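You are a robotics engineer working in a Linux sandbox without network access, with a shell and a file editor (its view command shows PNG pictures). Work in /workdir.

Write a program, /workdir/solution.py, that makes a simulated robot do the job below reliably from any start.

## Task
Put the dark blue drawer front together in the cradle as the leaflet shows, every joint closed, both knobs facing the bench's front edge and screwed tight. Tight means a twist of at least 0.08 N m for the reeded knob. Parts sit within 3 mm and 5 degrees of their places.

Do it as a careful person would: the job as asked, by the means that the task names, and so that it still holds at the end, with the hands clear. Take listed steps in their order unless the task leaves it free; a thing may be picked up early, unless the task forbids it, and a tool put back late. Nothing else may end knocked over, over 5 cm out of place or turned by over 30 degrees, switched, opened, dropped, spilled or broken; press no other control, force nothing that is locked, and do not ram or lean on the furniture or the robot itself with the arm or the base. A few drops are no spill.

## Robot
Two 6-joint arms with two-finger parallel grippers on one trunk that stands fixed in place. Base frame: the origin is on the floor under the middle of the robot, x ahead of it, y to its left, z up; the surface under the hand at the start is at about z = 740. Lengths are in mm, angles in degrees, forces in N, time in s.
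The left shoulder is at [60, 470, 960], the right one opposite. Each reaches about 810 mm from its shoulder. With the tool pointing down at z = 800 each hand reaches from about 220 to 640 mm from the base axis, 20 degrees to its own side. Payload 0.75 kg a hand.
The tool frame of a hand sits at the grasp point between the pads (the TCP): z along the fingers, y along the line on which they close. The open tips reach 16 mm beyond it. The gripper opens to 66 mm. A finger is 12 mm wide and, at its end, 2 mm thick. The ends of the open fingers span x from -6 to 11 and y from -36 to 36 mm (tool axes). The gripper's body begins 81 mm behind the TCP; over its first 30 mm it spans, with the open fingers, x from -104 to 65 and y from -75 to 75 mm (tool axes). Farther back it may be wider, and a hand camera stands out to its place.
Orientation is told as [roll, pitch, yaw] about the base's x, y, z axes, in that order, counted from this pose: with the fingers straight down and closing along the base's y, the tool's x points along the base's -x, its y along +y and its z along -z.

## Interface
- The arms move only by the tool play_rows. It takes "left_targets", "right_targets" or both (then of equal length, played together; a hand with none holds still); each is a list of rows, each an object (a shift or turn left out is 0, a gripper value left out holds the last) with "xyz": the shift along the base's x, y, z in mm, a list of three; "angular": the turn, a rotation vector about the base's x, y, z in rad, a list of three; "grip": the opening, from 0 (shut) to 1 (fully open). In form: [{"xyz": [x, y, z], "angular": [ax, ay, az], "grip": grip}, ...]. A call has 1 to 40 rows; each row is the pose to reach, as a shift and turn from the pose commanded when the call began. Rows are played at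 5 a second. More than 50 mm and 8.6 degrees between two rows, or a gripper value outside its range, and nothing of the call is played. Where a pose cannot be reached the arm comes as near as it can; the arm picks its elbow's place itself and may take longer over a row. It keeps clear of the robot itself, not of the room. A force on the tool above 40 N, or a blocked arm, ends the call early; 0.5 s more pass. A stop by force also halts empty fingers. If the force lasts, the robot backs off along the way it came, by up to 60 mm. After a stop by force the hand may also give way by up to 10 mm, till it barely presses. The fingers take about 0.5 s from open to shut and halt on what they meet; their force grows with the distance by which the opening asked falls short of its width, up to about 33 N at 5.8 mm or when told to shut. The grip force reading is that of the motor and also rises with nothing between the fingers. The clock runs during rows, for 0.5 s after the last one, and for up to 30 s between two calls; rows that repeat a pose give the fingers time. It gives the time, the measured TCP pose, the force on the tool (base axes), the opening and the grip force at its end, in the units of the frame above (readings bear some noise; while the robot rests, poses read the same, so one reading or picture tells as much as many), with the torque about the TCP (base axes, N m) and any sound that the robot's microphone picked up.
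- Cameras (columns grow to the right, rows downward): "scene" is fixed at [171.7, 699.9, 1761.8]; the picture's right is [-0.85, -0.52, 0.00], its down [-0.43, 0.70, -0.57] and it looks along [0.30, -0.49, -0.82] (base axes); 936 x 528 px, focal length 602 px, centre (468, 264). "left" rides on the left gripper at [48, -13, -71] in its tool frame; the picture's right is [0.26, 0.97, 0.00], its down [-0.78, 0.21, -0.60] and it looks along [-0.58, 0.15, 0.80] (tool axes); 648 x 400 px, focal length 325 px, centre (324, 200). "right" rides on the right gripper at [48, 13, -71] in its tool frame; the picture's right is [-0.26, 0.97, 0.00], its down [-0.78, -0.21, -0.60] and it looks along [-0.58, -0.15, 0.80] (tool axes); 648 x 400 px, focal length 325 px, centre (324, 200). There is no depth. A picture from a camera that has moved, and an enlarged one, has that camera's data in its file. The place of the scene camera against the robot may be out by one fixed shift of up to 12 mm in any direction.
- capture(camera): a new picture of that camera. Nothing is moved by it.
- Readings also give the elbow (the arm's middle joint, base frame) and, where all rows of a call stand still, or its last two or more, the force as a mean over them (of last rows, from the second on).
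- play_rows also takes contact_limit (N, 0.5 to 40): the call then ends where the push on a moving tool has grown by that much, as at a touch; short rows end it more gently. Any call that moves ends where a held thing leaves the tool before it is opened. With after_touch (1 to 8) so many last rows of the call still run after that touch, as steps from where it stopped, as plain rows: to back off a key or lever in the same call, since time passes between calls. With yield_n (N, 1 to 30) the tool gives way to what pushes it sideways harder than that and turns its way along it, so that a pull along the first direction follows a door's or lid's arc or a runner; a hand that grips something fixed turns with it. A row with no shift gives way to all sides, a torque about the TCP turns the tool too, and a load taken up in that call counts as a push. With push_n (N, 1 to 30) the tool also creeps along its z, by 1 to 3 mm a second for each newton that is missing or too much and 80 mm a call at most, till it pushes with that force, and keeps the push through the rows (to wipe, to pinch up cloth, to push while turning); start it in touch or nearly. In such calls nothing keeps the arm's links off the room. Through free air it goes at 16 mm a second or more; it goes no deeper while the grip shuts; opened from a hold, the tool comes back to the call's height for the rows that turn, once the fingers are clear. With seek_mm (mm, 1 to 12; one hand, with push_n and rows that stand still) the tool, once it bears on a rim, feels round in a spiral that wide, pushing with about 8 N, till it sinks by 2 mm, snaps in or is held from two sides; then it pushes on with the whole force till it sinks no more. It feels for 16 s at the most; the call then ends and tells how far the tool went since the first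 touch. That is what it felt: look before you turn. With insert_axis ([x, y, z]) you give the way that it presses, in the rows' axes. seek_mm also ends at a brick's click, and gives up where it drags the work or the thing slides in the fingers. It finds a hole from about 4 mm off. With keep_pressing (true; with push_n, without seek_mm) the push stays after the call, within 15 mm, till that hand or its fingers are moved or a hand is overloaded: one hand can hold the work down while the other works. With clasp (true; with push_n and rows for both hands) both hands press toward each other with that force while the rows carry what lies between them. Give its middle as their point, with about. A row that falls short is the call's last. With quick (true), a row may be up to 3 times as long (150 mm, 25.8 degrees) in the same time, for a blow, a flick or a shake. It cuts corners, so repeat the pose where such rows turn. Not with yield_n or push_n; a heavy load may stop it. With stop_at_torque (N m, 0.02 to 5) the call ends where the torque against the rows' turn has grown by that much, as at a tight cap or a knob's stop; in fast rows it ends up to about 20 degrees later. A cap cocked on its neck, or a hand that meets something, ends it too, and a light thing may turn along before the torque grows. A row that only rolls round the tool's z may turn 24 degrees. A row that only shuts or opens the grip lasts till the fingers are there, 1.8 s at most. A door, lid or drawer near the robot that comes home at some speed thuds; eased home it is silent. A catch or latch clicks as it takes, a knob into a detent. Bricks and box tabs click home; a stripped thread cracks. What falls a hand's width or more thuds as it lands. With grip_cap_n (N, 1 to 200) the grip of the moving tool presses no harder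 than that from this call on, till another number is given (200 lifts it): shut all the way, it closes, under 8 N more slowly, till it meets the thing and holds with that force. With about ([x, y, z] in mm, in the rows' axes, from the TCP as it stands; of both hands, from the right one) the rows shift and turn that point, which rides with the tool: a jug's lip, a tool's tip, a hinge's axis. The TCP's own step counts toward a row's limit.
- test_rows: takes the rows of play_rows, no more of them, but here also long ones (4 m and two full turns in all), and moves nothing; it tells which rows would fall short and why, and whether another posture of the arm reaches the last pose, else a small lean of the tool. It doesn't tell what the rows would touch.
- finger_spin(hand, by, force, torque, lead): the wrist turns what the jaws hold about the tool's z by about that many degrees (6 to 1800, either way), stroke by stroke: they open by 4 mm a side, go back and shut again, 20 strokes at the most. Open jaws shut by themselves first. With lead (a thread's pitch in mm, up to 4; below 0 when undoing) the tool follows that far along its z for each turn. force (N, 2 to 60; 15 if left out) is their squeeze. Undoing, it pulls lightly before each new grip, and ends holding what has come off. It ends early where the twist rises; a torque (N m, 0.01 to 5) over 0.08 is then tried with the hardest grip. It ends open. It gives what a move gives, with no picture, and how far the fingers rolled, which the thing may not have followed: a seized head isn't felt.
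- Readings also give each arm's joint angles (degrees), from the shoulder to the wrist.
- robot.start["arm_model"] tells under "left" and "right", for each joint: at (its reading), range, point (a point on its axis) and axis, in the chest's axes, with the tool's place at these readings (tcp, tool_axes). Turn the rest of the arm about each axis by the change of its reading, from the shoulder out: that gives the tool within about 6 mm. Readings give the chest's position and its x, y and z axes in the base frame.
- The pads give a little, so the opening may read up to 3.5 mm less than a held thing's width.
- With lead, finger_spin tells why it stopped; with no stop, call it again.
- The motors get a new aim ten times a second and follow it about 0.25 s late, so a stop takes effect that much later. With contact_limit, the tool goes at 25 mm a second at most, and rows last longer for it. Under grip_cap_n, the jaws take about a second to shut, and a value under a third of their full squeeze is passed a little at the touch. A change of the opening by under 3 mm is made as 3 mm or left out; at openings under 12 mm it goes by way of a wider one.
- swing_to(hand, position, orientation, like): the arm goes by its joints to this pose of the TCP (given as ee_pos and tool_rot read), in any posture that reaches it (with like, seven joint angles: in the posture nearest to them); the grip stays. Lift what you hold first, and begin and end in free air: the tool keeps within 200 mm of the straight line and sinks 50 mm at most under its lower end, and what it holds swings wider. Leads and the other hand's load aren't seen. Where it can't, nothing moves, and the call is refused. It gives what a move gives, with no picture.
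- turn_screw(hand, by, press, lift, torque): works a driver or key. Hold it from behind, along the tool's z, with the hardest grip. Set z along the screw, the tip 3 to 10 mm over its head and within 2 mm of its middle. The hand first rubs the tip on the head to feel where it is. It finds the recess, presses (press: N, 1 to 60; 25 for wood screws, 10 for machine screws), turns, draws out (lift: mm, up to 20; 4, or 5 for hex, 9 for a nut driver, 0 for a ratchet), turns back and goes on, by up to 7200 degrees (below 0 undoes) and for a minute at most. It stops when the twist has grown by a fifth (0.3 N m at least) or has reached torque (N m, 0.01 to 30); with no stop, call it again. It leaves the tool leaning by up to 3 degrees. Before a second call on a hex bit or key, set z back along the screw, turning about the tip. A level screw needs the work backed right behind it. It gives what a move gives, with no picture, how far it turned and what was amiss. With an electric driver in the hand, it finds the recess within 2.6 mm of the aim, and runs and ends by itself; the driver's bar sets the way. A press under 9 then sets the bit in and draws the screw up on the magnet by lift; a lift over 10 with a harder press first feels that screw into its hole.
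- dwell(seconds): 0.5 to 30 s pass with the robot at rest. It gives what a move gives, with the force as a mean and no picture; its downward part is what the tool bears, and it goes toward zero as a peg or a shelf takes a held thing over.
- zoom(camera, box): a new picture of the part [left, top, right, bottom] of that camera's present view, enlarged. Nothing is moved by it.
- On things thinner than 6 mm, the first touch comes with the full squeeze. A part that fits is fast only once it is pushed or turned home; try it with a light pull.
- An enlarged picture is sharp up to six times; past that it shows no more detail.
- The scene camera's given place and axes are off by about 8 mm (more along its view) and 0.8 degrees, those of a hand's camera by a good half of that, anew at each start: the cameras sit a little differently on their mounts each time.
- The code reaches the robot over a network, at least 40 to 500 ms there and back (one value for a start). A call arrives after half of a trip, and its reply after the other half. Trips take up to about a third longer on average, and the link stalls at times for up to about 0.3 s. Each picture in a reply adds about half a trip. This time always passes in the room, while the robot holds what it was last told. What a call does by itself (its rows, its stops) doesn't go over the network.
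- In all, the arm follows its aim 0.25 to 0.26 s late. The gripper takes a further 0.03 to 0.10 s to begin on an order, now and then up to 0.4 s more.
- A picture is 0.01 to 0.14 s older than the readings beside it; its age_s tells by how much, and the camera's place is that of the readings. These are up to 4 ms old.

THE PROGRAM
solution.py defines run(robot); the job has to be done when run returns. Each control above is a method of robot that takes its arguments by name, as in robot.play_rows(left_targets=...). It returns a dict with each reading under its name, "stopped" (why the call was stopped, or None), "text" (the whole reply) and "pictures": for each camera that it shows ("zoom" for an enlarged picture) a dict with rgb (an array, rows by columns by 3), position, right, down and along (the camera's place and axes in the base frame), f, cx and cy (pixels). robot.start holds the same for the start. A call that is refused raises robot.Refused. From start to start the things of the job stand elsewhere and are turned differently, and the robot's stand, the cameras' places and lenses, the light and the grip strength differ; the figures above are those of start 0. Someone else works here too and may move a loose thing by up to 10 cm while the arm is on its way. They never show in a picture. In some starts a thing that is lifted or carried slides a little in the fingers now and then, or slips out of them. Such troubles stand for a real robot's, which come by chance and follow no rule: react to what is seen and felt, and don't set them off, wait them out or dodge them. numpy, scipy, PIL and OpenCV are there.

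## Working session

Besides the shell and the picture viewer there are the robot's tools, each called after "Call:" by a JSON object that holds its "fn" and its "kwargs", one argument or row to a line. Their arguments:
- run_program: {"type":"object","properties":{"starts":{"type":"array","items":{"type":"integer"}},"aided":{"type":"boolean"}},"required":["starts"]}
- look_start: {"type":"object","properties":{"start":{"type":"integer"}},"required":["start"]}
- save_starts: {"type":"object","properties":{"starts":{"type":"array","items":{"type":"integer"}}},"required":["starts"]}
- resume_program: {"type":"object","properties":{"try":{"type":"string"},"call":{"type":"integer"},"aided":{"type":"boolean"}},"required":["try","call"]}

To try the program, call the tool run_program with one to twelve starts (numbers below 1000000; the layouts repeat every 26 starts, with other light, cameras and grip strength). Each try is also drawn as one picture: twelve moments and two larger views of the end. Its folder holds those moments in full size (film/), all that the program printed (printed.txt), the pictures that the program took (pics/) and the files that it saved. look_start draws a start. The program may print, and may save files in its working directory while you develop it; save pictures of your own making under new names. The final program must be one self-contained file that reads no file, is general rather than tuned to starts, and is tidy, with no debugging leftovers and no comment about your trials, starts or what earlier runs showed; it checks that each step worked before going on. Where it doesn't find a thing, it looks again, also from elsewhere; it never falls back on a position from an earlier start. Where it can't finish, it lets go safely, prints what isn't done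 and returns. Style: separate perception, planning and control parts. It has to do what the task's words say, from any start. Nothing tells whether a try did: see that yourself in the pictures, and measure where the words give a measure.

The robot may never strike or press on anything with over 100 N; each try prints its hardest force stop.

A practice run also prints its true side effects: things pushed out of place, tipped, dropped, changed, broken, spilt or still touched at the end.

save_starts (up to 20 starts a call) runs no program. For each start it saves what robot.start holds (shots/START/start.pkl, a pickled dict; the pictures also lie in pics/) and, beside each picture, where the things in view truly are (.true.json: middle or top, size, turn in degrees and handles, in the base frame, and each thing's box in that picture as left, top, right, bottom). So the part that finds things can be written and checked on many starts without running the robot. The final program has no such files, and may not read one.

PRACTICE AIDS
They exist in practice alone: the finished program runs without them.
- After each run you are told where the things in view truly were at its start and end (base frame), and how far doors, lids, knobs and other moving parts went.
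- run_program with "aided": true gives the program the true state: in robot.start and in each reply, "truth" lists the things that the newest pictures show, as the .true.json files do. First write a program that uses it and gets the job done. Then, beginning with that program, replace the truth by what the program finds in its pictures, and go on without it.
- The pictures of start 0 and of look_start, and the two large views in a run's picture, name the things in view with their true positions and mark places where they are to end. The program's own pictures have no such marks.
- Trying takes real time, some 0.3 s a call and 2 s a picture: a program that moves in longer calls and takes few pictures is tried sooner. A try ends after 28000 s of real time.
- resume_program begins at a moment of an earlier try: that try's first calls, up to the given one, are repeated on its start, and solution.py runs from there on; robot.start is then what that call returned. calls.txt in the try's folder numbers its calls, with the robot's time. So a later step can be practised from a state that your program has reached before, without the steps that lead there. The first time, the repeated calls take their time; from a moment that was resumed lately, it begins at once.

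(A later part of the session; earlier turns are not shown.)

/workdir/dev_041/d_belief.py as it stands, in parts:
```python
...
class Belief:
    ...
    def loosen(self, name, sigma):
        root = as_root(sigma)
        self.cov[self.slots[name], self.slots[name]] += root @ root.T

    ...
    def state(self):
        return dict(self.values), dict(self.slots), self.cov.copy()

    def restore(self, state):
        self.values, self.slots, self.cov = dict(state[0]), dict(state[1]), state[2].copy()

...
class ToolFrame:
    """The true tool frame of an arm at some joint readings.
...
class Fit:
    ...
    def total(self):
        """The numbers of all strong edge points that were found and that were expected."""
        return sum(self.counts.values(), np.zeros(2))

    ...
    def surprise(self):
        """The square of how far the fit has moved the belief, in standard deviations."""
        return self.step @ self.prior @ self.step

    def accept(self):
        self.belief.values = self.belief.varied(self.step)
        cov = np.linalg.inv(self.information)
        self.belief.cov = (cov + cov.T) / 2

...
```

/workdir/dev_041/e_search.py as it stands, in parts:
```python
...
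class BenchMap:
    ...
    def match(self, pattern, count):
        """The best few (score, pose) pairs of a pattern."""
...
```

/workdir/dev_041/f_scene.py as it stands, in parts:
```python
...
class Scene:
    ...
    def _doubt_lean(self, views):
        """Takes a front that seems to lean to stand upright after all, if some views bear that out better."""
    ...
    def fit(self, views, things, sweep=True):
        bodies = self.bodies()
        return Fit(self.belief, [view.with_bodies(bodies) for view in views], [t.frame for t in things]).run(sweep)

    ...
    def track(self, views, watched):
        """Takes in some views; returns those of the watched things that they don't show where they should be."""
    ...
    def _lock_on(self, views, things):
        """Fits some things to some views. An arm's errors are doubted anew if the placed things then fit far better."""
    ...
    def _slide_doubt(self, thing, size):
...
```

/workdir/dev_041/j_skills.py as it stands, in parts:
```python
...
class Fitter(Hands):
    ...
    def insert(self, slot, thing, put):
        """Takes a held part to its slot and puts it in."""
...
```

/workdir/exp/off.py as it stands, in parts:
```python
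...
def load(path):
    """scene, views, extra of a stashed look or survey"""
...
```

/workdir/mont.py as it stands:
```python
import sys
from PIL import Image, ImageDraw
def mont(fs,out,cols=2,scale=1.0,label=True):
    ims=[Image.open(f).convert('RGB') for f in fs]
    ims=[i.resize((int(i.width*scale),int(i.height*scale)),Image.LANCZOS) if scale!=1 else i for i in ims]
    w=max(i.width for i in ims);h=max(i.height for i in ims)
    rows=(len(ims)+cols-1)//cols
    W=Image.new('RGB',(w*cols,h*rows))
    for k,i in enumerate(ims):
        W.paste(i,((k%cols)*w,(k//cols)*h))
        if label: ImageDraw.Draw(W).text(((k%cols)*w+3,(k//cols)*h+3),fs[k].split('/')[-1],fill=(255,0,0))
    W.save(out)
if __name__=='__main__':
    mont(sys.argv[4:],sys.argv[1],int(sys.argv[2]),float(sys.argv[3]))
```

```bash
cd /workdir; for s in 344 348 352 354; do d=runs/042_start$s; echo "== $d"; grep -E -B6 -A4 "SETBACK" $d/log.txt | cut -c1-200; done
```

```text
== runs/042_start344
[379 525]     lift -0.0..0.6 aside 0.9 [0.5 0.4 0.3] rot [ 0.1  0.1 -0.1] lean -0.1 F [ 5. -5. 13.]
[385 531]     look rail 9 d1.9/0.3 104/144 121/148 103/111 97/99   
[385 531]     lift -0.4..0.2 aside 1.9 [ 1.3  1.3 -0.1] rot [ 0.1 -0.2 -0. ] lean -0.0 F 
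[386 532] checkpoint
[386 532] PICK knob 70 left w30 at[-30.  -3.   0.] z[ 0.9  0.3 -0. ] x[ 0.3 -0.9  0. ] cost 0.2 q [-13.  34.  92. -17.  67. 133.] left knob
[388 540]     look knob 70 d0.0/0.0 0/0 0/57 0/57 0/55 0/27 0/45 0/52 0/55 0/51 0/53 0/54 0/53 0/54 0/55 0/49 0/47 0/50 0/33 0/47 0/51 0/53 0/53 0/44 0/51 0/38 0/35 0/34 0/31 0/45 0/41 0/42 0/46 0/37 
[388 540] SETBACK Lost("the knob isn't where it should be") ['fill', 'pick', 'close_on', 'find', 'expect']
[389 543] checkpoint
[403 566] survey tied 8 of 8 ra9[483 135 920] ra15[483 134 774] pa20[484 214 846] st29[481 -24 847] mu35[482 134 847] st40[484 292 847] cr44[483 134 740] pa55[482  55 846] kn83[518 622 739] kn87[ 608 
[404 572] checkpoint
[404 572] PICK knob 83 left w30 at[-30.   2.  -1.] z[ 0.9 -0.3  0.2] x[ 0.3  0.8 -0.5] cost 0.3 q [-27.  33.  94.  24.  51. -90.] left knob
== runs/042_start348
[237 340]   STEP right panel 129 [0. 0. 0.]
[238 343]     lift 124.6..124.7 aside 0.4 [ -0.2  -0.3 124.7] rot [-0. -0.  0.] lean 0.1 F [1. 2. 3.]
[238 343]     lift 124.6..124.7 aside 0.4 [ -0.2  -0.3 124.7] rot [-0. -0.  0.] lean 0.1 F [1. 2. 3.]
[240 343]     look panel 10 d13.5/90.0 82/90 67/109 55/96 76/95   
[240 343]     lift 129.0..259.0 aside 126.1 [ -8.    1.7 134.9] rot [90.1 -1.4 -1.6] lean -0.0 F [1. 2. 3.]
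[240 343]     lift 129.0..259.0 aside 126.1 [ -8.    1.7 134.9] rot [90.1 -1.4 -1.6] lean -0.0 F [1. 2. 3.]
[241 344] SETBACK Setback('the panel is turned otherwise than it seemed to be') ['fill', 'deliver', 'insert', 'fit', 'enter', 'look_at_joint', 'find', 'expect']
[242 346] checkpoint
[242 346] INSERT right panel right cost 0.9 q [ 64.  33.  87. -93.  77.  29.]
[245 354]     look panel 10 d0.3/0.4 0/0 49/54 36/55 52/55   
[247 360]     lift 136.5..137.2 aside 1.4 [ -0.2  -0.7 136.9] rot [-0.3  0.4  0.3] lean -0.0 F [-3. -6.  2.]
--
[342 442]     lift 8.8..9.4 aside 1.3 [0.7 0.5 9.1] rot [-0.2 -0.4 -0.1] lean -0.8 F [ -3. -10.   6.]
[343 443]     lift -4.9..-4.1 aside 5.2 [-0.5 -4.  -4.5] rot [-0.3  1.  -1.1] lean -0.8 F [-0.  5. 11.]
[343 443]     lift -4.9..-4.1 aside 5.2 [-0.5 -4.  -4.5] rot [-0.3  1.  -1.1] lean -0.8 F [-0.  5. 11.]
[345 443]     look panel 10 d0.5/2.7 109/183 113/198 132/192 28/41 28/40   
[345 443]     lift -8.7..-3.4 aside 7.8 [-2.3 -5.1 -6.1] rot [-2.3 -1.   0.7] lean 0.5 F [-0.  5. 11.]
[350 448]     look panel 10 d0.2/0.1 162/192 15/53 16/52 13/49 15/59 11/56 17/53 20/60 6/57 LOST  
[350 448] SETBACK Lost("the panel isn't where it should be") ['deliver', 'insert', 'fit', 'find', 'expect']
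[351 450] checkpoint
[365 475] survey tied 8 of 8 mu19[478  -5 847] st25[ 479 -162  847] cr33[477  -4 740] kn37[ 356 -445  740] kn41[463 454 741] ra43[324  29 749] ra45[477  -4 774] pa48[ 452 -509  743] st54[475 154 847] 
[366 480] checkpoint
[366 480] PICK panel 79 right w5 at[-23.  -1.   2.] z[ 0.9  0.2 -0.4] x[ 0.5 -0.3  0.8] cost 3.7 q [ 29.  58.  47.  24.  60. -49.] right panel
== runs/042_start352
[629 846]     lift -0.5..0.5 aside 0.3 [ 0.1 -0.1 -0. ] rot [-0.1 -0.4  0. ] lean 0.1 F 
[629 846] INSPECT [] [] 0.8 [ 0.1 -0.3 -0.9] [ 0.8 -0.5 -0.8] [ 0.6 -0.3 -0.8] [ 0.4 -0.1 -0.2] [ 0.   1.1 -1. ] [ 0.3 -1.6 -1.6] [ 0.8 -0.3 -0.6] [ 1.  -1.8 -2.1]
[629 846]   TRUE []
[630 848] checkpoint
[630 848] PICK knob 50 right w30 at[-30.  -1.  -2.] z[0.9 0.2 0.3] x[ 0.3 -0.5 -0.8] cost 0.8 q [ 10.  35.  90.  21.  42. -55.] right knob
[632 852]     look knob 50 d0.0/0.0 0/0 0/55 0/55 0/56 0/30 0/46 0/52 0/53 0/53 0/56 0/47 0/43 0/42 0/42 0/48 0/48 0/52 0/43 0/51 0/47 0/50 0/41 0/33 0/30 0/40 0/51 0/40 0/44 0/44 0/41 0/31 0/29 0/30 
[632 852] SETBACK Lost("the knob isn't where it should be") ['fill', 'pick', 'close_on', 'find', 'expect']
[633 855] checkpoint
[647 876] survey tied 8 of 8 ra7[479  90 919] ra9[479  90 773] pa12[477 170 846] mu19[479  90 846] st26[478 247 845] st32[480 -68 846] cr36[479  90 740] kn40[474 167 845] pa46[479   9 846] kn69[ 474 -
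[648 881] checkpoint
[648 881] PICK knob 69 right w30 at[-30.  -3.   0.] z[ 0.9  0.3 -0. ] x[ 0.3 -0.9  0. ] cost 0.9 q [ 11.  27. 104.  27.  46. -94.] right knob
== runs/042_start354
[254 348]     look panel 52 d0.2/0.2 0/0 59/59   
[258 352]     look panel 52 d1.2/0.2 0/0 56/56   
[258 352]   held w5 at[-24.  -0.  -1.] z[0.9 0.2 0.4] x[ 0.5 -0.3 -0.8] width 3.4
[258 352] PASS panel 52 w8 at[ 0.  5. 47.] z[ 0.  -0.3 -0.9] x[ 0.  -0.9  0.3] cost 1.5 [390.5 -13.  951.6]
[260 360]     look panel 52 d0.3/0.4 0/0 30/30   
[265 375]     look panel 52 d7.8/91.5 34/36 42/71 41/70 60/74   
[265 375] SETBACK Setback('the panel is turned otherwise than it seemed to be') ['fill', 'deliver', 'pass_on', 'close_on', 'find', 'expect']
[266 377] checkpoint
[266 377] LAY panel 52 [ 526.7 -343.9  744. ] cost 5.8
[268 389]     look panel 52 d7.8/87.2 6/7 46/55 51/58 56/56   
[268 389] SETBACK Setback('the panel is turned otherwise than it seemed to be') ['deliver', 'move_aside', 'lay_down', 'find', 'expect']
[269 390] checkpoint
[269 390] PASS panel 52 w8 at[ -0.  -5. -47.] z[0.  0.3 0.9] x[ 0.   0.9 -0.3] cost 1.7 [399.8 -14.7 937.2]
[271 398]     look panel 52 d0.1/0.6 0/0 33/33   
[274 400]     look panel 52 d0.7/0.7 41/42 43/49 41/49 53/71   
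```

```bash
cd /workdir && sed -n '/INSERT left stile/,/PICK/p' runs/042_start350/log.txt | grep -v "lift.*F \[.*xx" | awk '!s[$0]++' | cut -c1-170 | head -150
```

```text
[87 162] INSERT left stile left cost 0.2 q [  56.   29.  112. -107.   58.  142.]
[89 172]     look upright 31 d0.4/0.1 0/0 64/65   
[92 184]     lift 34.0..34.1 aside 4.0 [ 2.4 -2.6 34.1] rot [-0.2 -0.2  0.1] lean -0.2 F [-2.  4.  3.]
[94 184]     look upright 31 d0.1/0.2 128/132 87/89   
[94 184]     lift 34.7..34.9 aside 5.5 [ 3.2 -3.9 34.8] rot [-0.3 -0.  -0.4] lean -0.5 F [-2.  4.  3.]
[98 189]     settle [ 3.2 -3.8 11.3] [ 0.3 -1.1  0.4] [-1.1  1.5 -1. ] [1.1 0.9 1.3] [ 0.5 -0.3 -0.3] F [ 2. -2.  3.]
[98 189]     lift 23.2..23.2 aside 0.6 [ 0.5 -0.3 23.2] rot [0. 0. 0.] lean -0.5 F [ 2. -2.  3.]
[100 189]     look upright 31 d0.0/0.0 110/115 93/95   
[100 189]     lift 22.9..23.0 aside 0.7 [ 0.6 -0.6 23. ] rot [ 0.   0.1 -0.1] lean -0.6 F [ 2. -2.  3.]
[100 189]   STEP left stile 20.0 [0. 0. 0.]
[101 192]     lift 18.1..18.2 aside 1.4 [-1.  -1.1 18.2] rot [-0.1 -0.3 -0.1] lean -0.6 F [-4.  7.  6.]
[102 193]     lift 18.0..18.1 aside 1.5 [-1.  -0.9 18. ] rot [-0.3 -0.1  0. ] lean -0.6 F [ 2. -1. 10.]
[103 194]     lift 8.2..9.1 aside 4.1 [-1.3  1.7  8.6] rot [-1.3  2.1  0.7] lean -0.6 F [ 6. -5.  8.]
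[105 194]     look upright 31 d0.2/2.6 83/93 89/94 90/95   
[105 194]     lift 9.1..10.0 aside 0.9 [-0.1  1.2  9.6] rot [-1.7 -0.1  0.7] lean -1.1 F [ 6. -5.  8.]
[107 198]     lift 15.1..15.4 aside 0.4 [ 1.7 -0.2 15.2] rot [ 0.4  1.2 -0.4] lean -1.1 F [  4. -10.  -7.]
[109 198]     look upright 31 d0.0/1.2 97/137 97/137 124/138 87/91   
[109 198]     lift 15.7..16.0 aside 1.1 [-1.6 -0.8 15.8] rot [ 0.2 -1.9 -0.5] lean 0.8 F [  4. -10.  -7.]
[109 198]   STEP left stile 10.0 [0. 0. 0.]
[110 200]     lift 8.8..9.3 aside 1.1 [-1.1 -0.2  9. ] rot [-0.6 -1.3 -0.1] lean 0.8 F [-6.  7.  4.]
[111 202]     lift 5.2..5.9 aside 2.1 [-2.   0.7  5.6] rot [-1.4 -0.3  0.4] lean 0.8 F [ 4. -8.  4.]
[113 202]     look upright 31 d0.1/0.9 105/114 87/89   
[113 202]     lift 5.0..5.8 aside 1.4 [0.8 0.4 5.4] rot [-1.4  0.8  0.4] lean -1.1 F [ 4. -8.  4.]
[113 202]   PUSH left stile 5
[114 204]     lift 1.4..2.3 aside 2.7 [-0.3  0.4  1.9] rot [-1.5  1.6  0.4] lean -1.1 F [ 5. -8. 10.]
[116 204]     look upright 31 d0.2/1.4 91/124 82/83   
[116 204]     lift 1.8..2.7 aside 2.0 [0.2 0.  2.3] rot [-1.6  0.3  0.4] lean -1.3 F [ 5. -8. 10.]
[116 204]   PUSH left stile 10
[117 207]     lift 1.6..3.1 aside 4.4 [-0.4  0.8  2.3] rot [-2.4  2.5  1.2] lean -1.3 F [ 11. -14.  14.]
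[118 208]     lift -0.5..1.8 aside 9.8 [-3.8  0.8  0.4] rot [-3.6  4.   1.8] lean -1.3 F [ 10. -11.  24.]
[120 208]     look upright 31 d2.1/7.1 80/120 80/120 112/119 26/84 85/86   
[120 208]     lift 2.6..3.7 aside 1.4 [-2.3  0.8  3.1] rot [-1.7 -1.8 -0.2] lean -2.2 F [ 10. -11.  24.]
[120 208]   PUSH left stile 15
[121 212]     lift -2.9..-0.9 aside 11.3 [-4.1  1.3 -2.2] rot [-2.8  5.4  1.5] lean -2.2 F [ 11. -10.  19.]
[123 212]     look upright 31 d6.5/7.6 116/136 27/85 89/92   
[123 212]     lift 2.7..4.0 aside 0.4 [-2.2  2.4  3.3] rot [-2.2 -1.6  0.4] lean -2.4 F [ 11. -10.  19.]
[124 215] SETBACK Setback("the left stile won't go in") ['fill', 'deliver', 'insert', 'fit', 'enter']
[125 216] checkpoint
[125 216] INSERT left stile left cost 0.0 q [ 55.  25. 106. -81.  47. 120.]
[127 218]     look upright 31 d0.8/2.0 0/0 25/78 72/78   
[129 222]     lift 32.7..32.8 aside 0.9 [ 0.9 -0.1 32.8] rot [-0.2  0.   0.1] lean -2.4 F [-4.  5.  2.]
[131 222]     look upright 31 d0.1/0.1 84/135 84/135 79/132 91/106 94/116   
[131 222]     lift 33.2..33.6 aside 1.0 [-3.7 -0.5 33.3] rot [-0.2 -2.5 -0. ] lean -0.0 F [-4.  5.  2.]
[134 227]     settle [-3.8 -0.5  9.4] [0.8 0.4 0.5] [-0.8  0.3 -0.7] [ 0.3 -0.4 -0. ] F [-1.  0.  2.]
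[134 227]     lift 23.5..23.5 aside 0.6 [ 0.3 -0.4 23.5] rot [-0.  -0.1 -0. ] lean -0.0 F [-1.  0.  2.]
[136 227]     look upright 31 d0.2/0.8 83/137 83/137 85/137 97/111 97/111   
[136 227]     lift 23.8..24.0 aside 1.1 [ 0.1 -0.3 23.9] rot [ 0.  -0.7  0.2] lean -0.1 F [-1.  0.  2.]
[138 230]     lift 23.5..23.6 aside 0.9 [ 0.6  0.3 23.5] rot [ 0.1 -0.1 -0.2] lean -0.1 F [-7.  7.  1.]
[140 230]     look upright 31 d0.1/0.7 84/140 84/140 85/140 92/110 94/110   
[140 230]     lift 23.5..23.7 aside 2.0 [ 0.4  1.1 23.6] rot [ 0.3 -0.8  0.1] lean -0.0 F [-7.  7.  1.]
[142 234]     lift 22.9..23.0 aside 0.6 [ 0.1  0.5 23. ] rot [0.1 0.1 0. ] lean -0.0 F [ 4. -5. -6.]
[144 234]     look upright 31 d0.1/0.2 90/139 90/139 89/138 93/110 94/110   
[144 234]     lift 23.3..23.4 aside 0.8 [ 0.6  0.6 23.3] rot [0.1 0.3 0.3] lean -0.3 F [ 4. -5. -6.]
[144 234]   STEP left stile 20.0 [0. 0. 0.]
[145 237]     lift 16.7..17.1 aside 1.5 [-1.1  0.1 16.9] rot [-0.8 -0.1  0.5] lean -0.3 F [ 2. -1.  2.]
[147 237]     look upright 31 d0.3/0.7 135/141 103/106   
[147 237]     lift 15.9..16.2 aside 0.6 [-0.3  0.1 16.1] rot [-0.5 -0.2  0.6] lean -0.8 F [ 2. -1.  2.]
[148 239]     lift 14.0..14.4 aside 0.7 [ 0.8  1.4 14.2] rot [-0.8  0.3  0.7] lean -0.8 F [-2.  2.  3.]
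[150 239]     look upright 31 d0.1/0.1 151/157 101/102   
[150 239]     lift 13.6..14.0 aside 0.6 [ 0.3  1.2 13.8] rot [-0.7 -0.   0.6] lean -0.5 F [-2.  2.  3.]
[150 239]   STEP left stile 10.0 [0. 0. 0.]
[151 241]     lift 8.8..9.0 aside 2.1 [ 2.8 -0.4  8.9] rot [-0.3  0.7 -0.3] lean -0.5 F [-8.  9.  4.]
[152 242]     lift 5.4..6.0 aside 0.4 [1.4 0.9 5.7] rot [-0.8  1.3  0.5] lean -0.5 F [ 4. -5.  6.]
[154 242]     look upright 31 d0.2/0.4 153/161 94/94   
[154 242]     lift 5.1..5.6 aside 0.4 [1.4 1.1 5.3] rot [-0.7  1.2  0.7] lean -0.7 F [ 4. -5.  6.]
[154 242]   PUSH left stile 5
[155 245]     lift -0.3..0.2 aside 1.6 [ 0.6  1.1 -0.1] rot [-0.5  1.6  0.5] lean -0.7 F [ 2. -2. 12.]
[157 245]     look upright 31 d0.2/1.0 166/176 87/88   
[157 245]     lift 0.4..0.7 aside 0.5 [0.7 0.8 0.5] rot [-0.3  0.6  0.7] lean -0.7 F [ 2. -2. 12.]
[162 251]     look upright 31 d1.6/1.2 135/143 74/76   
[162 251]     lift -0.5..-0.3 aside 0.3 [ 1.5  0.3 -0.4] rot [-0.   1.2 -0. ] lean -1.3 F 
[163 254] checkpoint
[163 254] PICK upright 24 left w45 at[-8.  0.  4.] z[1. 0. 0.] x[ 0.  0. -1.] cost 2.0 q [ 32.  12. 130.   0.  37. -66.] right stile
```

```bash
cd /workdir && awk -F'[][ ]' '$2>=200 && $2<=420' runs/042_start348/log.txt | awk '!s[$0]++' | grep -v "^\[[0-9 ]*\]     lift" | cut -c1-190; sed -n 25,129p dev/b_parts.py
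```

```text
[202 283]     look upright 19 d0.1/0.1 184/199 116/122   
[202 283]   STEP muntin 10.0 [0. 0. 0.]
[205 285]     look upright 19 d0.1/0.0 188/200 113/116   
[205 285]   PUSH muntin 5
[208 287]     look upright 19 d0.5/1.6 182/204 103/105   
[213 292]     look upright 19 d0.9/0.9 212/226 76/77   
[214 294] checkpoint
[214 294] PICK panel 10 right w5 at[-21.  -0.   6.] z[ 1.   0.  -0.3] x[-0.3  0.  -1. ] cost 0.1 q [ 23.  24. 106.   6.  64.  18.] right panel
[217 307]     look panel 10 d0.8/0.2 48/50 56/57   
[219 309]     look panel 10 d0.6/0.1 22/22 62/62   
[223 313]     look panel 10 d0.6/0.6 61/62 53/54   
[223 313]   held w5 at[-21.  -1.   5.] z[ 1.   0.  -0.3] x[-0.3 -0.  -1. ] width 3.6
[223 313] INSERT right panel right cost 0.1 q [ 62.  22.  98. -91.  57. 116.]
[226 329]     look panel 10 d0.4/0.2 0/0 54/55   
[230 336]     look panel 10 d1.1/1.7 75/83 82/113 80/112 78/113   
[234 339]     look panel 10 d0.3/0.4 77/85 77/113 77/113 59/110   
[237 340]     look panel 10 d0.2/0.2 78/85 72/112 72/112 66/94   
[237 340]   STEP right panel 129 [0. 0. 0.]
[240 343]     look panel 10 d13.5/90.0 82/90 67/109 55/96 76/95   
[241 344] SETBACK Setback('the panel is turned otherwise than it seemed to be') ['fill', 'deliver', 'insert', 'fit', 'enter', 'look_at_joint', 'find', 'expect']
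[242 346] checkpoint
[242 346] INSERT right panel right cost 0.9 q [ 64.  33.  87. -93.  77.  29.]
[245 354]     look panel 10 d0.3/0.4 0/0 49/54 36/55 52/55   
[249 360]     look panel 10 d1.4/5.7 154/157 69/129 83/127 68/145 65/127 74/130 62/133 83/129 27/128 54/131 8/79 68/128 20/92 8/135 34/141 6/102 21/125 25/125 34/147 59/144   
[253 365]     look panel 10 d3.6/0.9 153/156 66/128 82/129 67/134 93/129 70/132 81/129 68/125 22/105 24/125 10/82 50/126 11/124 51/119 12/109 4/101 17/123 24/123 35/142 59/134   
[256 370]     settle [ 0.7 -3.4 -2.4] [ 0.6 -0.7  0.7] [0.  0.4 0.9] [-0.5 -0.2 -0.9] F [ 0.  3. -2.]
[258 370]     look panel 10 d0.3/0.1 156/160 80/127 80/126 67/128   
[258 370]   STEP right panel 129 [0. 0. 0.]
[261 372]     look panel 10 d0.3/0.0 154/159 77/121 78/123 68/129   
[264 374]     look panel 10 d5.6/5.1 161/166 65/114 85/119   
[268 376]     look panel 10 d0.6/1.0 157/161 94/104 94/103   
[271 378]     look panel 10 d0.2/0.1 149/153 92/113 91/112   
[271 378]   STEP right panel 109 [0. 0. 0.]
[275 381]     look panel 10 d1.3/20.5 90/128 90/128 110/125 8/135 83/119 62/137 22/126 35/109 94/133 28/117 13/117 31/79 93/133 25/96 66/118 28/74 55/118 6/108 88/129 14/155 14/136   
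[278 387]     settle [ -3.9  -4.6 -14.2] [-0.   0.1  2. ] [0.2 0.4 1.6] [0.3 0.4 1.4] F [-0.  0. -0.]
[280 387]     look panel 10 d1.2/2.0 96/105 88/112 88/112   
[284 389]     look panel 10 d0.5/1.8 127/130 96/118 96/118   
[287 391]     look panel 10 d0.2/1.7 125/128 93/117 94/117   
[291 393]     look panel 10 d0.2/2.6 128/134 95/120 93/121   
[294 395]     look panel 10 d0.4/3.0 129/135 96/124 97/124   
[298 399]     settle [ 0.2  0.3 -0.1] [-0.3  0.9 -0.2] [0.6 0.2 0.1] [-0.8 -1.2  0.3] [-0.3  0.3  0.1] F [ -6. -10.   4.]
[300 399]     look panel 10 d0.3/1.6 135/139 96/120 94/121   
[300 399]   STEP right panel 109 [0. 0. 0.]
[303 401]     look panel 10 d2.2/14.5 116/121 7/131 61/112 64/108 86/113 77/136 65/139 33/122 80/145 38/68 10/136 11/114 81/141 36/87 56/134 3/61 38/110 34/138 79/116   
[305 401]     look panel 10 d0.2/0.9 108/117 90/114 92/113   
[308 411]     look panel 10 d0.1/1.6 79/110 79/110 77/106 81/95 81/96   
[312 416]     settle [  1.2   1.9 -10.7] [ 0.6 -0.4 -1.4] [0.3 0.5 2.7] [-0.6 -0.8 -2. ] [-0.1 -0.2 -0.6] F [ -4. -11.   2.]
[314 416]     look panel 10 d1.0/8.0 86/103 46/91 74/99   
[317 418]     look panel 10 d1.2/3.5 73/107 73/107 84/114 73/100 71/98   
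[320 420]     look panel 10 d0.7/3.2 74/89 67/100 70/112   
[324 422]     look panel 10 d0.6/2.7 71/91 64/102 72/107   
[328 427]     settle [-0.3 -1.1 -0.2] [-0.1 -0.2 -1.6] [-0.   1.1  1.1] [0.2 1.1 0.3] [ 0.  -0.4 -0.9] F [ 6. 13. -7.]
[330 427]     look panel 10 d9.9/9.4 75/91 41/101 67/107 59/105 59/106 38/84 60/106 16/125 37/94 16/84 28/89 12/109 33/92 25/118 38/97 11/116 30/96 8/145 39/97   
[333 430]     look panel 10 d0.2/2.9 70/87 62/98 65/99   
[333 430]   STEP right panel 109 [0. 0. 0.]
[336 432]     look panel 10 d0.4/0.3 72/87 63/97 62/98   
[336 432]   PUSH right panel 5
[345 443]     look panel 10 d0.5/2.7 109/183 113/198 132/192 28/41 28/40   
[350 448]     look panel 10 d0.2/0.1 162/192 15/53 16/52 13/49 15/59 11/56 17/53 20/60 6/57 LOST  
[350 448] SETBACK Lost("the panel isn't where it should be") ['deliver', 'insert', 'fit', 'find', 'expect']
[351 450] checkpoint
[365 475] survey tied 8 of 8 mu19[478  -5 847] st25[ 479 -162  847] cr33[477  -4 740] kn37[ 356 -445  740] kn41[463 454 741] ra43[324  29 749] ra45[477  -4 774] pa48[ 452 -509  743] st54[475
[366 480] checkpoint
[366 480] PICK panel 79 right w5 at[-23.  -1.   2.] z[ 0.9  0.2 -0.4] x[ 0.5 -0.3  0.8] cost 3.7 q [ 29.  58.  47.  24.  60. -49.] right panel
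[368 488]     look panel 79 d1.2/0.7 19/30 67/67   
[370 490]     look panel 79 d0.3/0.0 15/23 66/67   
[374 494]     look panel 79 d0.6/0.3 7/14 41/45 41/45   
[374 494]   held w5 at[-25.  -1.   1.] z[ 0.9  0.2 -0.4] x[ 0.5 -0.3  0.8] width 3.4
[374 494] INSERT right panel right cost 0.1 q [ 58.  16. 100. -81.  41. -54.]
[376 504]     look panel 79 d0.2/0.5 22/23 57/59   
[380 509]     look panel 79 d0.3/0.5 178/191 118/121   
[383 510]     look panel 79 d0.3/0.1 172/181 111/115   
[383 510]   STEP right panel 129 [0. 0. 0.]
[386 512]     look panel 79 d0.2/0.1 168/174 106/108   
[389 514]     look panel 79 d0.2/0.2 188/195 96/98   
[389 514]   STEP right panel 109 [0. 0. 0.]
[392 515]     look panel 79 d0.1/0.2 181/188 95/95   
[392 515]   PUSH right panel 5
[401 526]     look panel 79 d0.5/1.1 140/153 26/27   
[406 531]     look panel 79 d1.2/0.9 193/203 26/27   
[407 533] checkpoint
[407 533] PICK panel 48 right w5 at[-20.  -3.   8.] z[ 0.9  0.2 -0.4] x[-0.5  0.3 -0.8] cost 0.8 q [  1.  41.  81. -10.  84. -20.] left panel
[410 543]     look panel 48 d0.8/0.1 0/0 64/66   
[412 544]     look panel 48 d0.5/0.1 0/0 74/74   
[416 549]     look panel 48 d1.0/0.2 0/0 66/67   
[416 549]   held w5 at[-20.  -3.   8.] z[ 0.9  0.2 -0.4] x[-0.5  0.3 -0.8] width 3.4
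[416 549] INSERT left panel right cost 0.6 q [ 66.  44.  52. -62.  55. 104.]
[419 563]     look panel 48 d0.1/0.5 0/0 66/67   


# ======================================================================================
# Models: the parts. Their axes are those of the finished front: x to its back, y to the left, z up.
# ======================================================================================

BENCH_Z, BENCH_FRONT = 740.0, 270.0
PLATE, RAIL_HEIGHT, UPRIGHT_HEIGHT, TENON, GROOVE = 12.0, 45.0, 100.0, 20.0, 10.0
STILE_Y, PANEL_Y, STUD, THREAD, PITCH, KNOB_WIDTH = 157.5, 78.75, 12.0, 5.0, 0.8, 30.0
HALF_TURN_X, HALF_TURN_Y, HALF_TURN_Z = (pose(np.diag(2 * axis - 1)) for axis in np.eye(3))
FACE_UP, FACE_DOWN, TOPPLED = rot_y(np.pi / 2), rot_y(-np.pi / 2), rot_y(13 * DEG)


class Kind:
    """A kind of thing: its shape, its mass in kg, the turns that leave it the same and the attitudes it can rest in."""

    def __init__(self, name, solids, mass=0.0, symmetries=(), rests=(FACE_UP,)):
        self.name, self.shape, self.mass, self.rests = name, Shape(solids), mass, rests
        self.symmetries = [np.eye(4), *symmetries]
        self.blocks = [(s.centre, np.ptp(s.points, axis=0) / 2) for s in solids]
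        self.probes = np.vstack([surface_points(*block) for block in self.blocks])


def surface_points(centre, half, spacing=24):
    """Points all over a box."""
    ticks = [np.linspace(-h, h, int(2 * h / spacing) + 2) for h in half]
    grid = np.array(list(itertools.product(*ticks)))
    return centre + grid[(np.abs(grid) >= half - 1e-9).any(1)]


def upright(name, low, high, symmetries):
    """A stile or muntin whose tenons reach from y = low to high. A stile's groove is on its +y side."""
    tenons = [box((7.8, high - low, TENON + 4), (0, (low + high) / 2, s * 58), WOOD, 1.2) for s in (-1, 1)]
    body = box((20, 45, UPRIGHT_HEIGHT), material=PAINT, bevel=1.2)
    return Kind(name, [body] + tenons, 0.055, symmetries, (FACE_UP, FACE_DOWN))


def cradle_solids():
    solids = [box((80, 410, PLATE), (0, 0, PLATE / 2), PLY, 1.8)]
    for s in (-1, 1):
        solids.append(box((60.5, 19.6, 26), (0, s * 190.4, 21), WOOD, 1.8))
        solids += [box((20, 70, 26), (t * 20.5, s * 125, 21), WOOD, 1.8) for t in (-1, 1)]
    return solids


RAIL = Kind("rail", [box((20, 360, RAIL_HEIGHT), material=PAINT, bevel=1.2)], 0.17, [HALF_TURN_Z],
            (FACE_UP, FACE_DOWN, np.eye(3), rot_x(np.pi)))
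STILE = upright("stile", -15.5, 12.5, [HALF_TURN_Y])
MUNTIN = upright("muntin", -12.5, 12.5, [HALF_TURN_X, HALF_TURN_Y, HALF_TURN_Z])
PANEL = Kind("panel", [box((8, 130, 118), material=PAINT, bevel=1.1), turned([(2.5, 4), (2.5, 4 + STUD)], STEEL, 12)],
             0.075, [HALF_TURN_X])
KNOB = Kind("knob", [turned([(6.5, 14.5), (13.5, 16), (15.3, 19), (15.3, 24.8), (12.2, 28.9)], BRASS, rims=(3, 4)),
                     turned([(11, 0), (11, 3), (6.5, 5)], BRASS), turned([(6.5, 5), (6.5, 14.5)], BRASS)],
            0.04, [pose(rot_x(turn * DEG)) for turn in range(30, 360, 30)], (FACE_UP, FACE_UP, TOPPLED, FACE_DOWN))
CRADLE = Kind("cradle", cradle_solids())
SHEET, SHEET_LEAN = np.array([420.0, 297.0]), rot_y(28 * DEG)
LEAFLET = Kind("leaflet", [box((190, *(SHEET + (30, 30))), (79, 0, SHEET[1] / 2))])
BENCH_TOP = Shape([box((700, 1900, 30), (BENCH_FRONT + 365, 0, BENCH_Z - 15), BENCH),
                   box((15, 1900, 30), (BENCH_FRONT + 7.5, 0, BENCH_Z - 15), GREEN)], 0)


# ======================================================================================
# Models: the robot's body
# ======================================================================================


def finger_shape(side):
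    """A finger in tool axes, shut. Only its blade is exact."""
    def section(back, thickness):
        return [(x, side * y, 16 - back) for x in (-1.5 - 0.35 * back, 8.5 + 0.211 * back)
                for y in (0.095 * back, thickness)]

    blade = section(0, 1.26) + section(44.1, 19.43) + section(64, 25.36)
    bulge = [(16.8 + 10.65 * np.cos(a), side * y, -50.1 + 10.65 * np.sin(a))
             for a in np.arange(-90, 60, 20) * DEG for y in (6.3 - np.sin(a), 25.1)]
    bulge += [(x, side * y, -35.7) for x in (0, 19) for y in (4.9, 22.1)] + [(0, side * 25.1, -60.8)]
    return Shape([Solid(blade, ROBOT), Solid(bulge, ROBOT), box((40, 35, 28), (0, side * 24.5, -67), ROBOT)], 1)


def finger_probes(side):
    """Points on the outline of a finger."""
    return np.array([(x, side * y, 16 - back) for back in (0, 8, 18, 30, 44, 58, 70)
                     for x in (-1.5 - 0.37 * back, 3.5, 8.5 + (0.22 if back < 50 else 0.3) * back)
                     for y in (0.095 * back, min(2 + 0.41 * back, 30))])


def hand_spheres(hand):
    """Rows of centre (tool axes) and radius that cover a hand behind its fingers."""
    y = 13 * SIDE[hand]
    return np.array([(0, k * 27, -88, 24) for k in range(-2, 3)]
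                    + [(0, 0, z, 42) for z in (-125, -155, -185)]
                    + [(-84, 0, -110, 29), (-52, 0, -120, 24), (54, y, -79, 15), (34, y, -88, 11)], float)


PAD_SPOT = pose(None, (3.5, 0, 8))
FINGERS = {side: finger_shape(side) for side in (-1, 1)}
FINGER_PROBES = {side: finger_probes(side) for side in (-1, 1)}
HAND_SPHERES = {hand: hand_spheres(hand) for hand in SIDE}
HAND_BODY = Shape([box((46, 156, 30), (0, 0, -93), ROBOT), box((76, 96, 140), (0, 0, -165), ROBOT),
                   box((84, 52, 62), (-72, 0, -113), ROBOT), box((46, 50, 18), (44, 0, -89), ROBOT)], 0)
FOREARM_BODY = Shape([box((90, 104, 400), (0, 0, 130), ROBOT)], 0)
UPPER_ARM_BODY = Shape([box((110, 100, 400), (-30, 0, 140), ROBOT)], 0)
PLATFORM = (np.array([-80, 0, 415.0]), np.array([255, 700, 415.0]))
ROBOT_BASE = Shape([box(2 * PLATFORM[1], PLATFORM[0], ROBOT)]
                   + [box((170, 170, 180), shoulder(hand) - 50 * EZ, ROBOT) for hand in SIDE], 0)
```

```bash
cd /workdir && d=runs/042_start348; python3 mont.py /tmp/m.png 2 0.75 $d/look0223.jpg $d/look0226.jpg $d/look0230.jpg $d/look0237.jpg $d/look0240.jpg $d/look0249.jpg $d/look0268.jpg $d/look0275.jpg $d/look0336.jpg $d/look0345.jpg
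```

```text
(no output)
```

View /tmp/m.png

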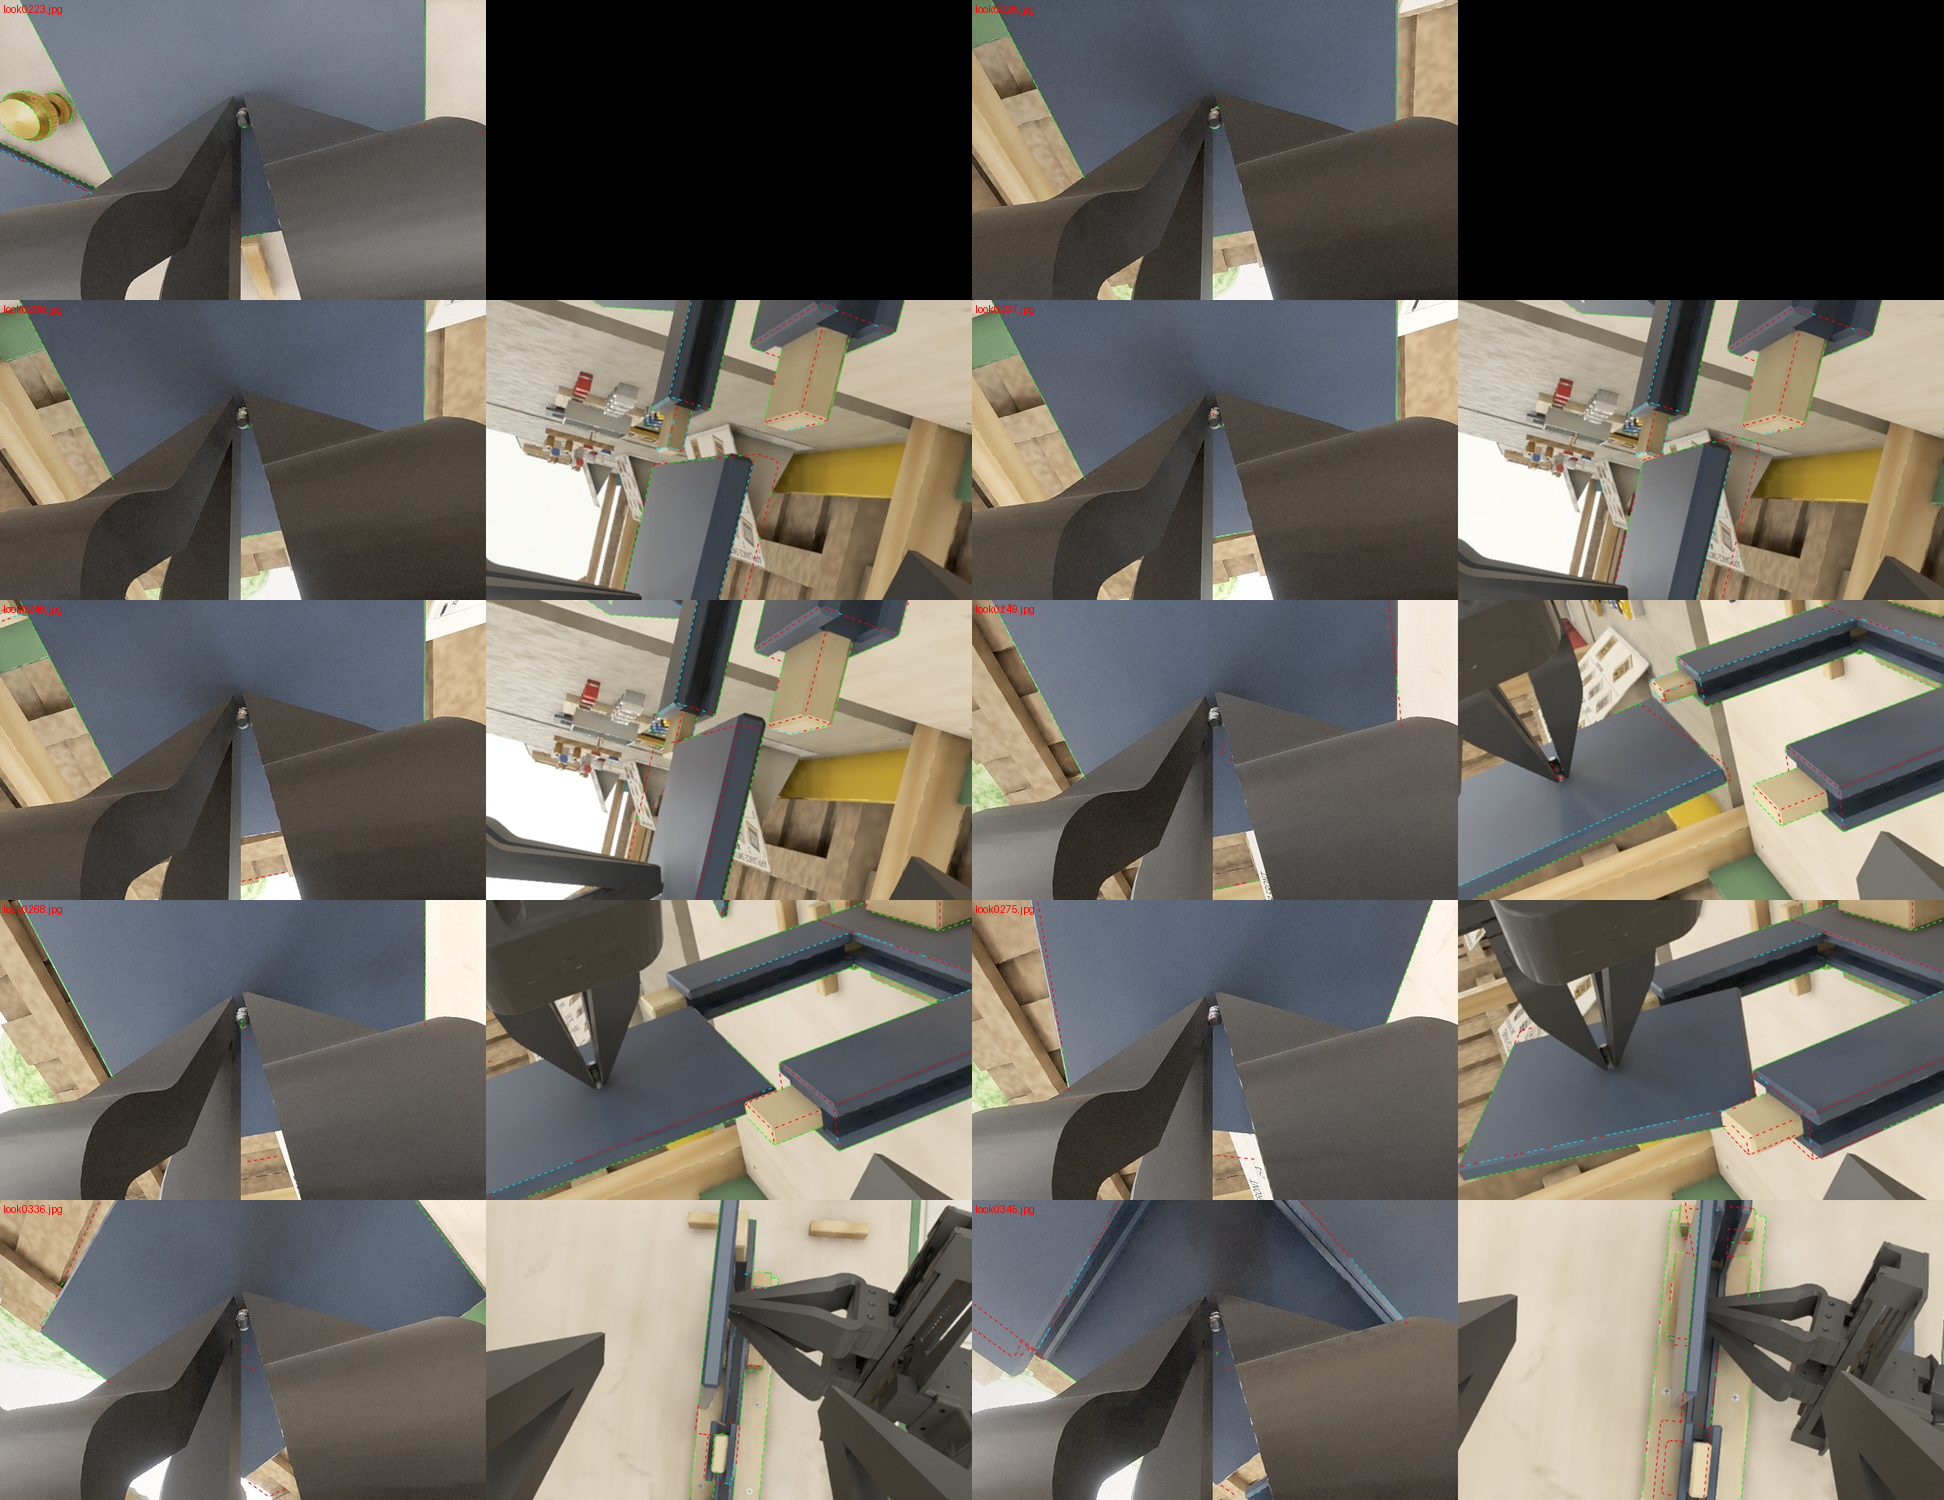

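```bash
cd /workdir && python3 - <<'E'
import glob,re
for f in sorted(glob.glob('runs/0[34][0-9]_start*/log.txt')):
    last=''
    for l in open(f):
        m=re.match(r'\[(\d+) \d+\] (PICK|PASS|INSERT|LAY|  held)',l)
        if m: last=m[2].strip()
        m=re.match(r'\[(\d+) \d+\]\s+look (panel \d+) d([\d.]+)/([\d.]+) (.*)',l)
        if m and 75<float(m[4])<105: print(f[5:-8],last,m[1],m[2],m[3],m[4],m[5][:60])
E
```

```text
035_start199 LAY 333 panel 16 18.3 85.3 6/7 3/93 56/73 58/68 64/72 31/116 0/73 31/70 12/78 16/86   
040_start297 LAY 70 panel 48 12.7 83.6 55/62 5/66 47/64 56/73   
040_start297 PICK 226 panel 48 17.0 92.1 11/14 11/60 32/61 56/58   
042_start348 INSERT 240 panel 10 13.5 90.0 82/90 67/109 55/96 76/95   
042_start354 PASS 265 panel 52 7.8 91.5 34/36 42/71 41/70 60/74   
042_start354 LAY 268 panel 52 7.8 87.2 6/7 46/55 51/58 56/56   
```

```bash
cd /workdir && cat > exp/l13.py <<'E'
import sys,re; sys.path.insert(0,'/workdir/exp')
from off import *
cases=[]
for f in sorted(glob.glob('runs/0[34][0-9]_start*/log.txt')):
    if f[5:8] not in sys.argv[1:]: continue
    for l in open(f):
        m=re.match(r'\[(\d+) \d+\]\s+look (\w+ \d+) d\S+ (.*)',l)
        if m:
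            fr=[(int(a),int(b)) for a,b in re.findall(r'(\d+)/(\d+)',m[3])]
            if len(fr)>2 and max(a/max(b,1) for a,b in fr[-2:])<0.88: cases.append(f[:-7]+'look%04d.pkl'%int(m[1]))
print(len(cases))
for f in cases:
    try: S,V,W=load(f)
    except Exception as e: continue
    t=W[0]
    if not t.holder or len(V)<2: continue
    S.track(V,[]) if False else None
    S._doubt_lean(V); rest=[x for x in S.things if x not in W]; a=S._lock_on(V,rest)
    if a.total()[0]>=0.5*a.total()[1]: a.accept()
    st=S.belief.state(); o=[]
    for size,share in ((0.4,0),(5,0),(0.4,0.5),(0.4,1.0)):
        S.belief.loosen(t.name,S._slide_doubt(t,size))
        if share: S.belief.loosen(t.holder,share*ToolFrame.ERRORS)
        b=S.fit(V,[t]); o.append((*b.total(),b.surprise())); S.belief.restore(st)
    base=max(x[0]/max(x[1],o[0][1],1) for x in o[:2]); new=[x[0]/max(x[1],o[0][1],1) for x in o[2:]]
    print(f[5:-4],t.name,' '.join('%d/%d s%d'%x for x in o),'%+.2f %+.2f'%(new[0]-base,new[1]-base),'***'*(max(new)>base+0.08),flush=True)
E
(timeout 500 python3 exp/l13.py 042 041 > /tmp/a.txt &  timeout 500 python3 exp/l13.py 040 039 037 > /tmp/b.txt; wait); wc -l /tmp/a.txt /tmp/b.txt; grep -h '\*\*\*' /tmp/a.txt /tmp/b.txt; grep 348 /tmp/a.txt | head -8
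```

```text
1 /tmp/a.txt
1 /tmp/b.txt
2 totalTraceback (most recent call last):
  File "/workdir/exp/l13.py", line 26, in <module>
    print(f[5:-4],t.name,' '.join('%d/%d s%d'%x for x in o),'%+.2f %+.2f'%(new[0]-base,new[1]-base),'***'*(max(new)>base+0.08),flush=True)
                                                                                                    ~~~~~^^~~~~~~~~~~~~~~~~~~~
TypeError: can't multiply sequence by non-int of type 'numpy.bool'
Traceback (most recent call last):
  File "/workdir/exp/l13.py", line 26, in <module>
    print(f[5:-4],t.name,' '.join('%d/%d s%d'%x for x in o),'%+.2f %+.2f'%(new[0]-base,new[1]-base),'***'*(max(new)>base+0.08),flush=True)
                                                                                                    ~~~~~^^~~~~~~~~~~~~~~~~~~~
TypeError: can't multiply sequence by non-int of type 'numpy.bool'
```

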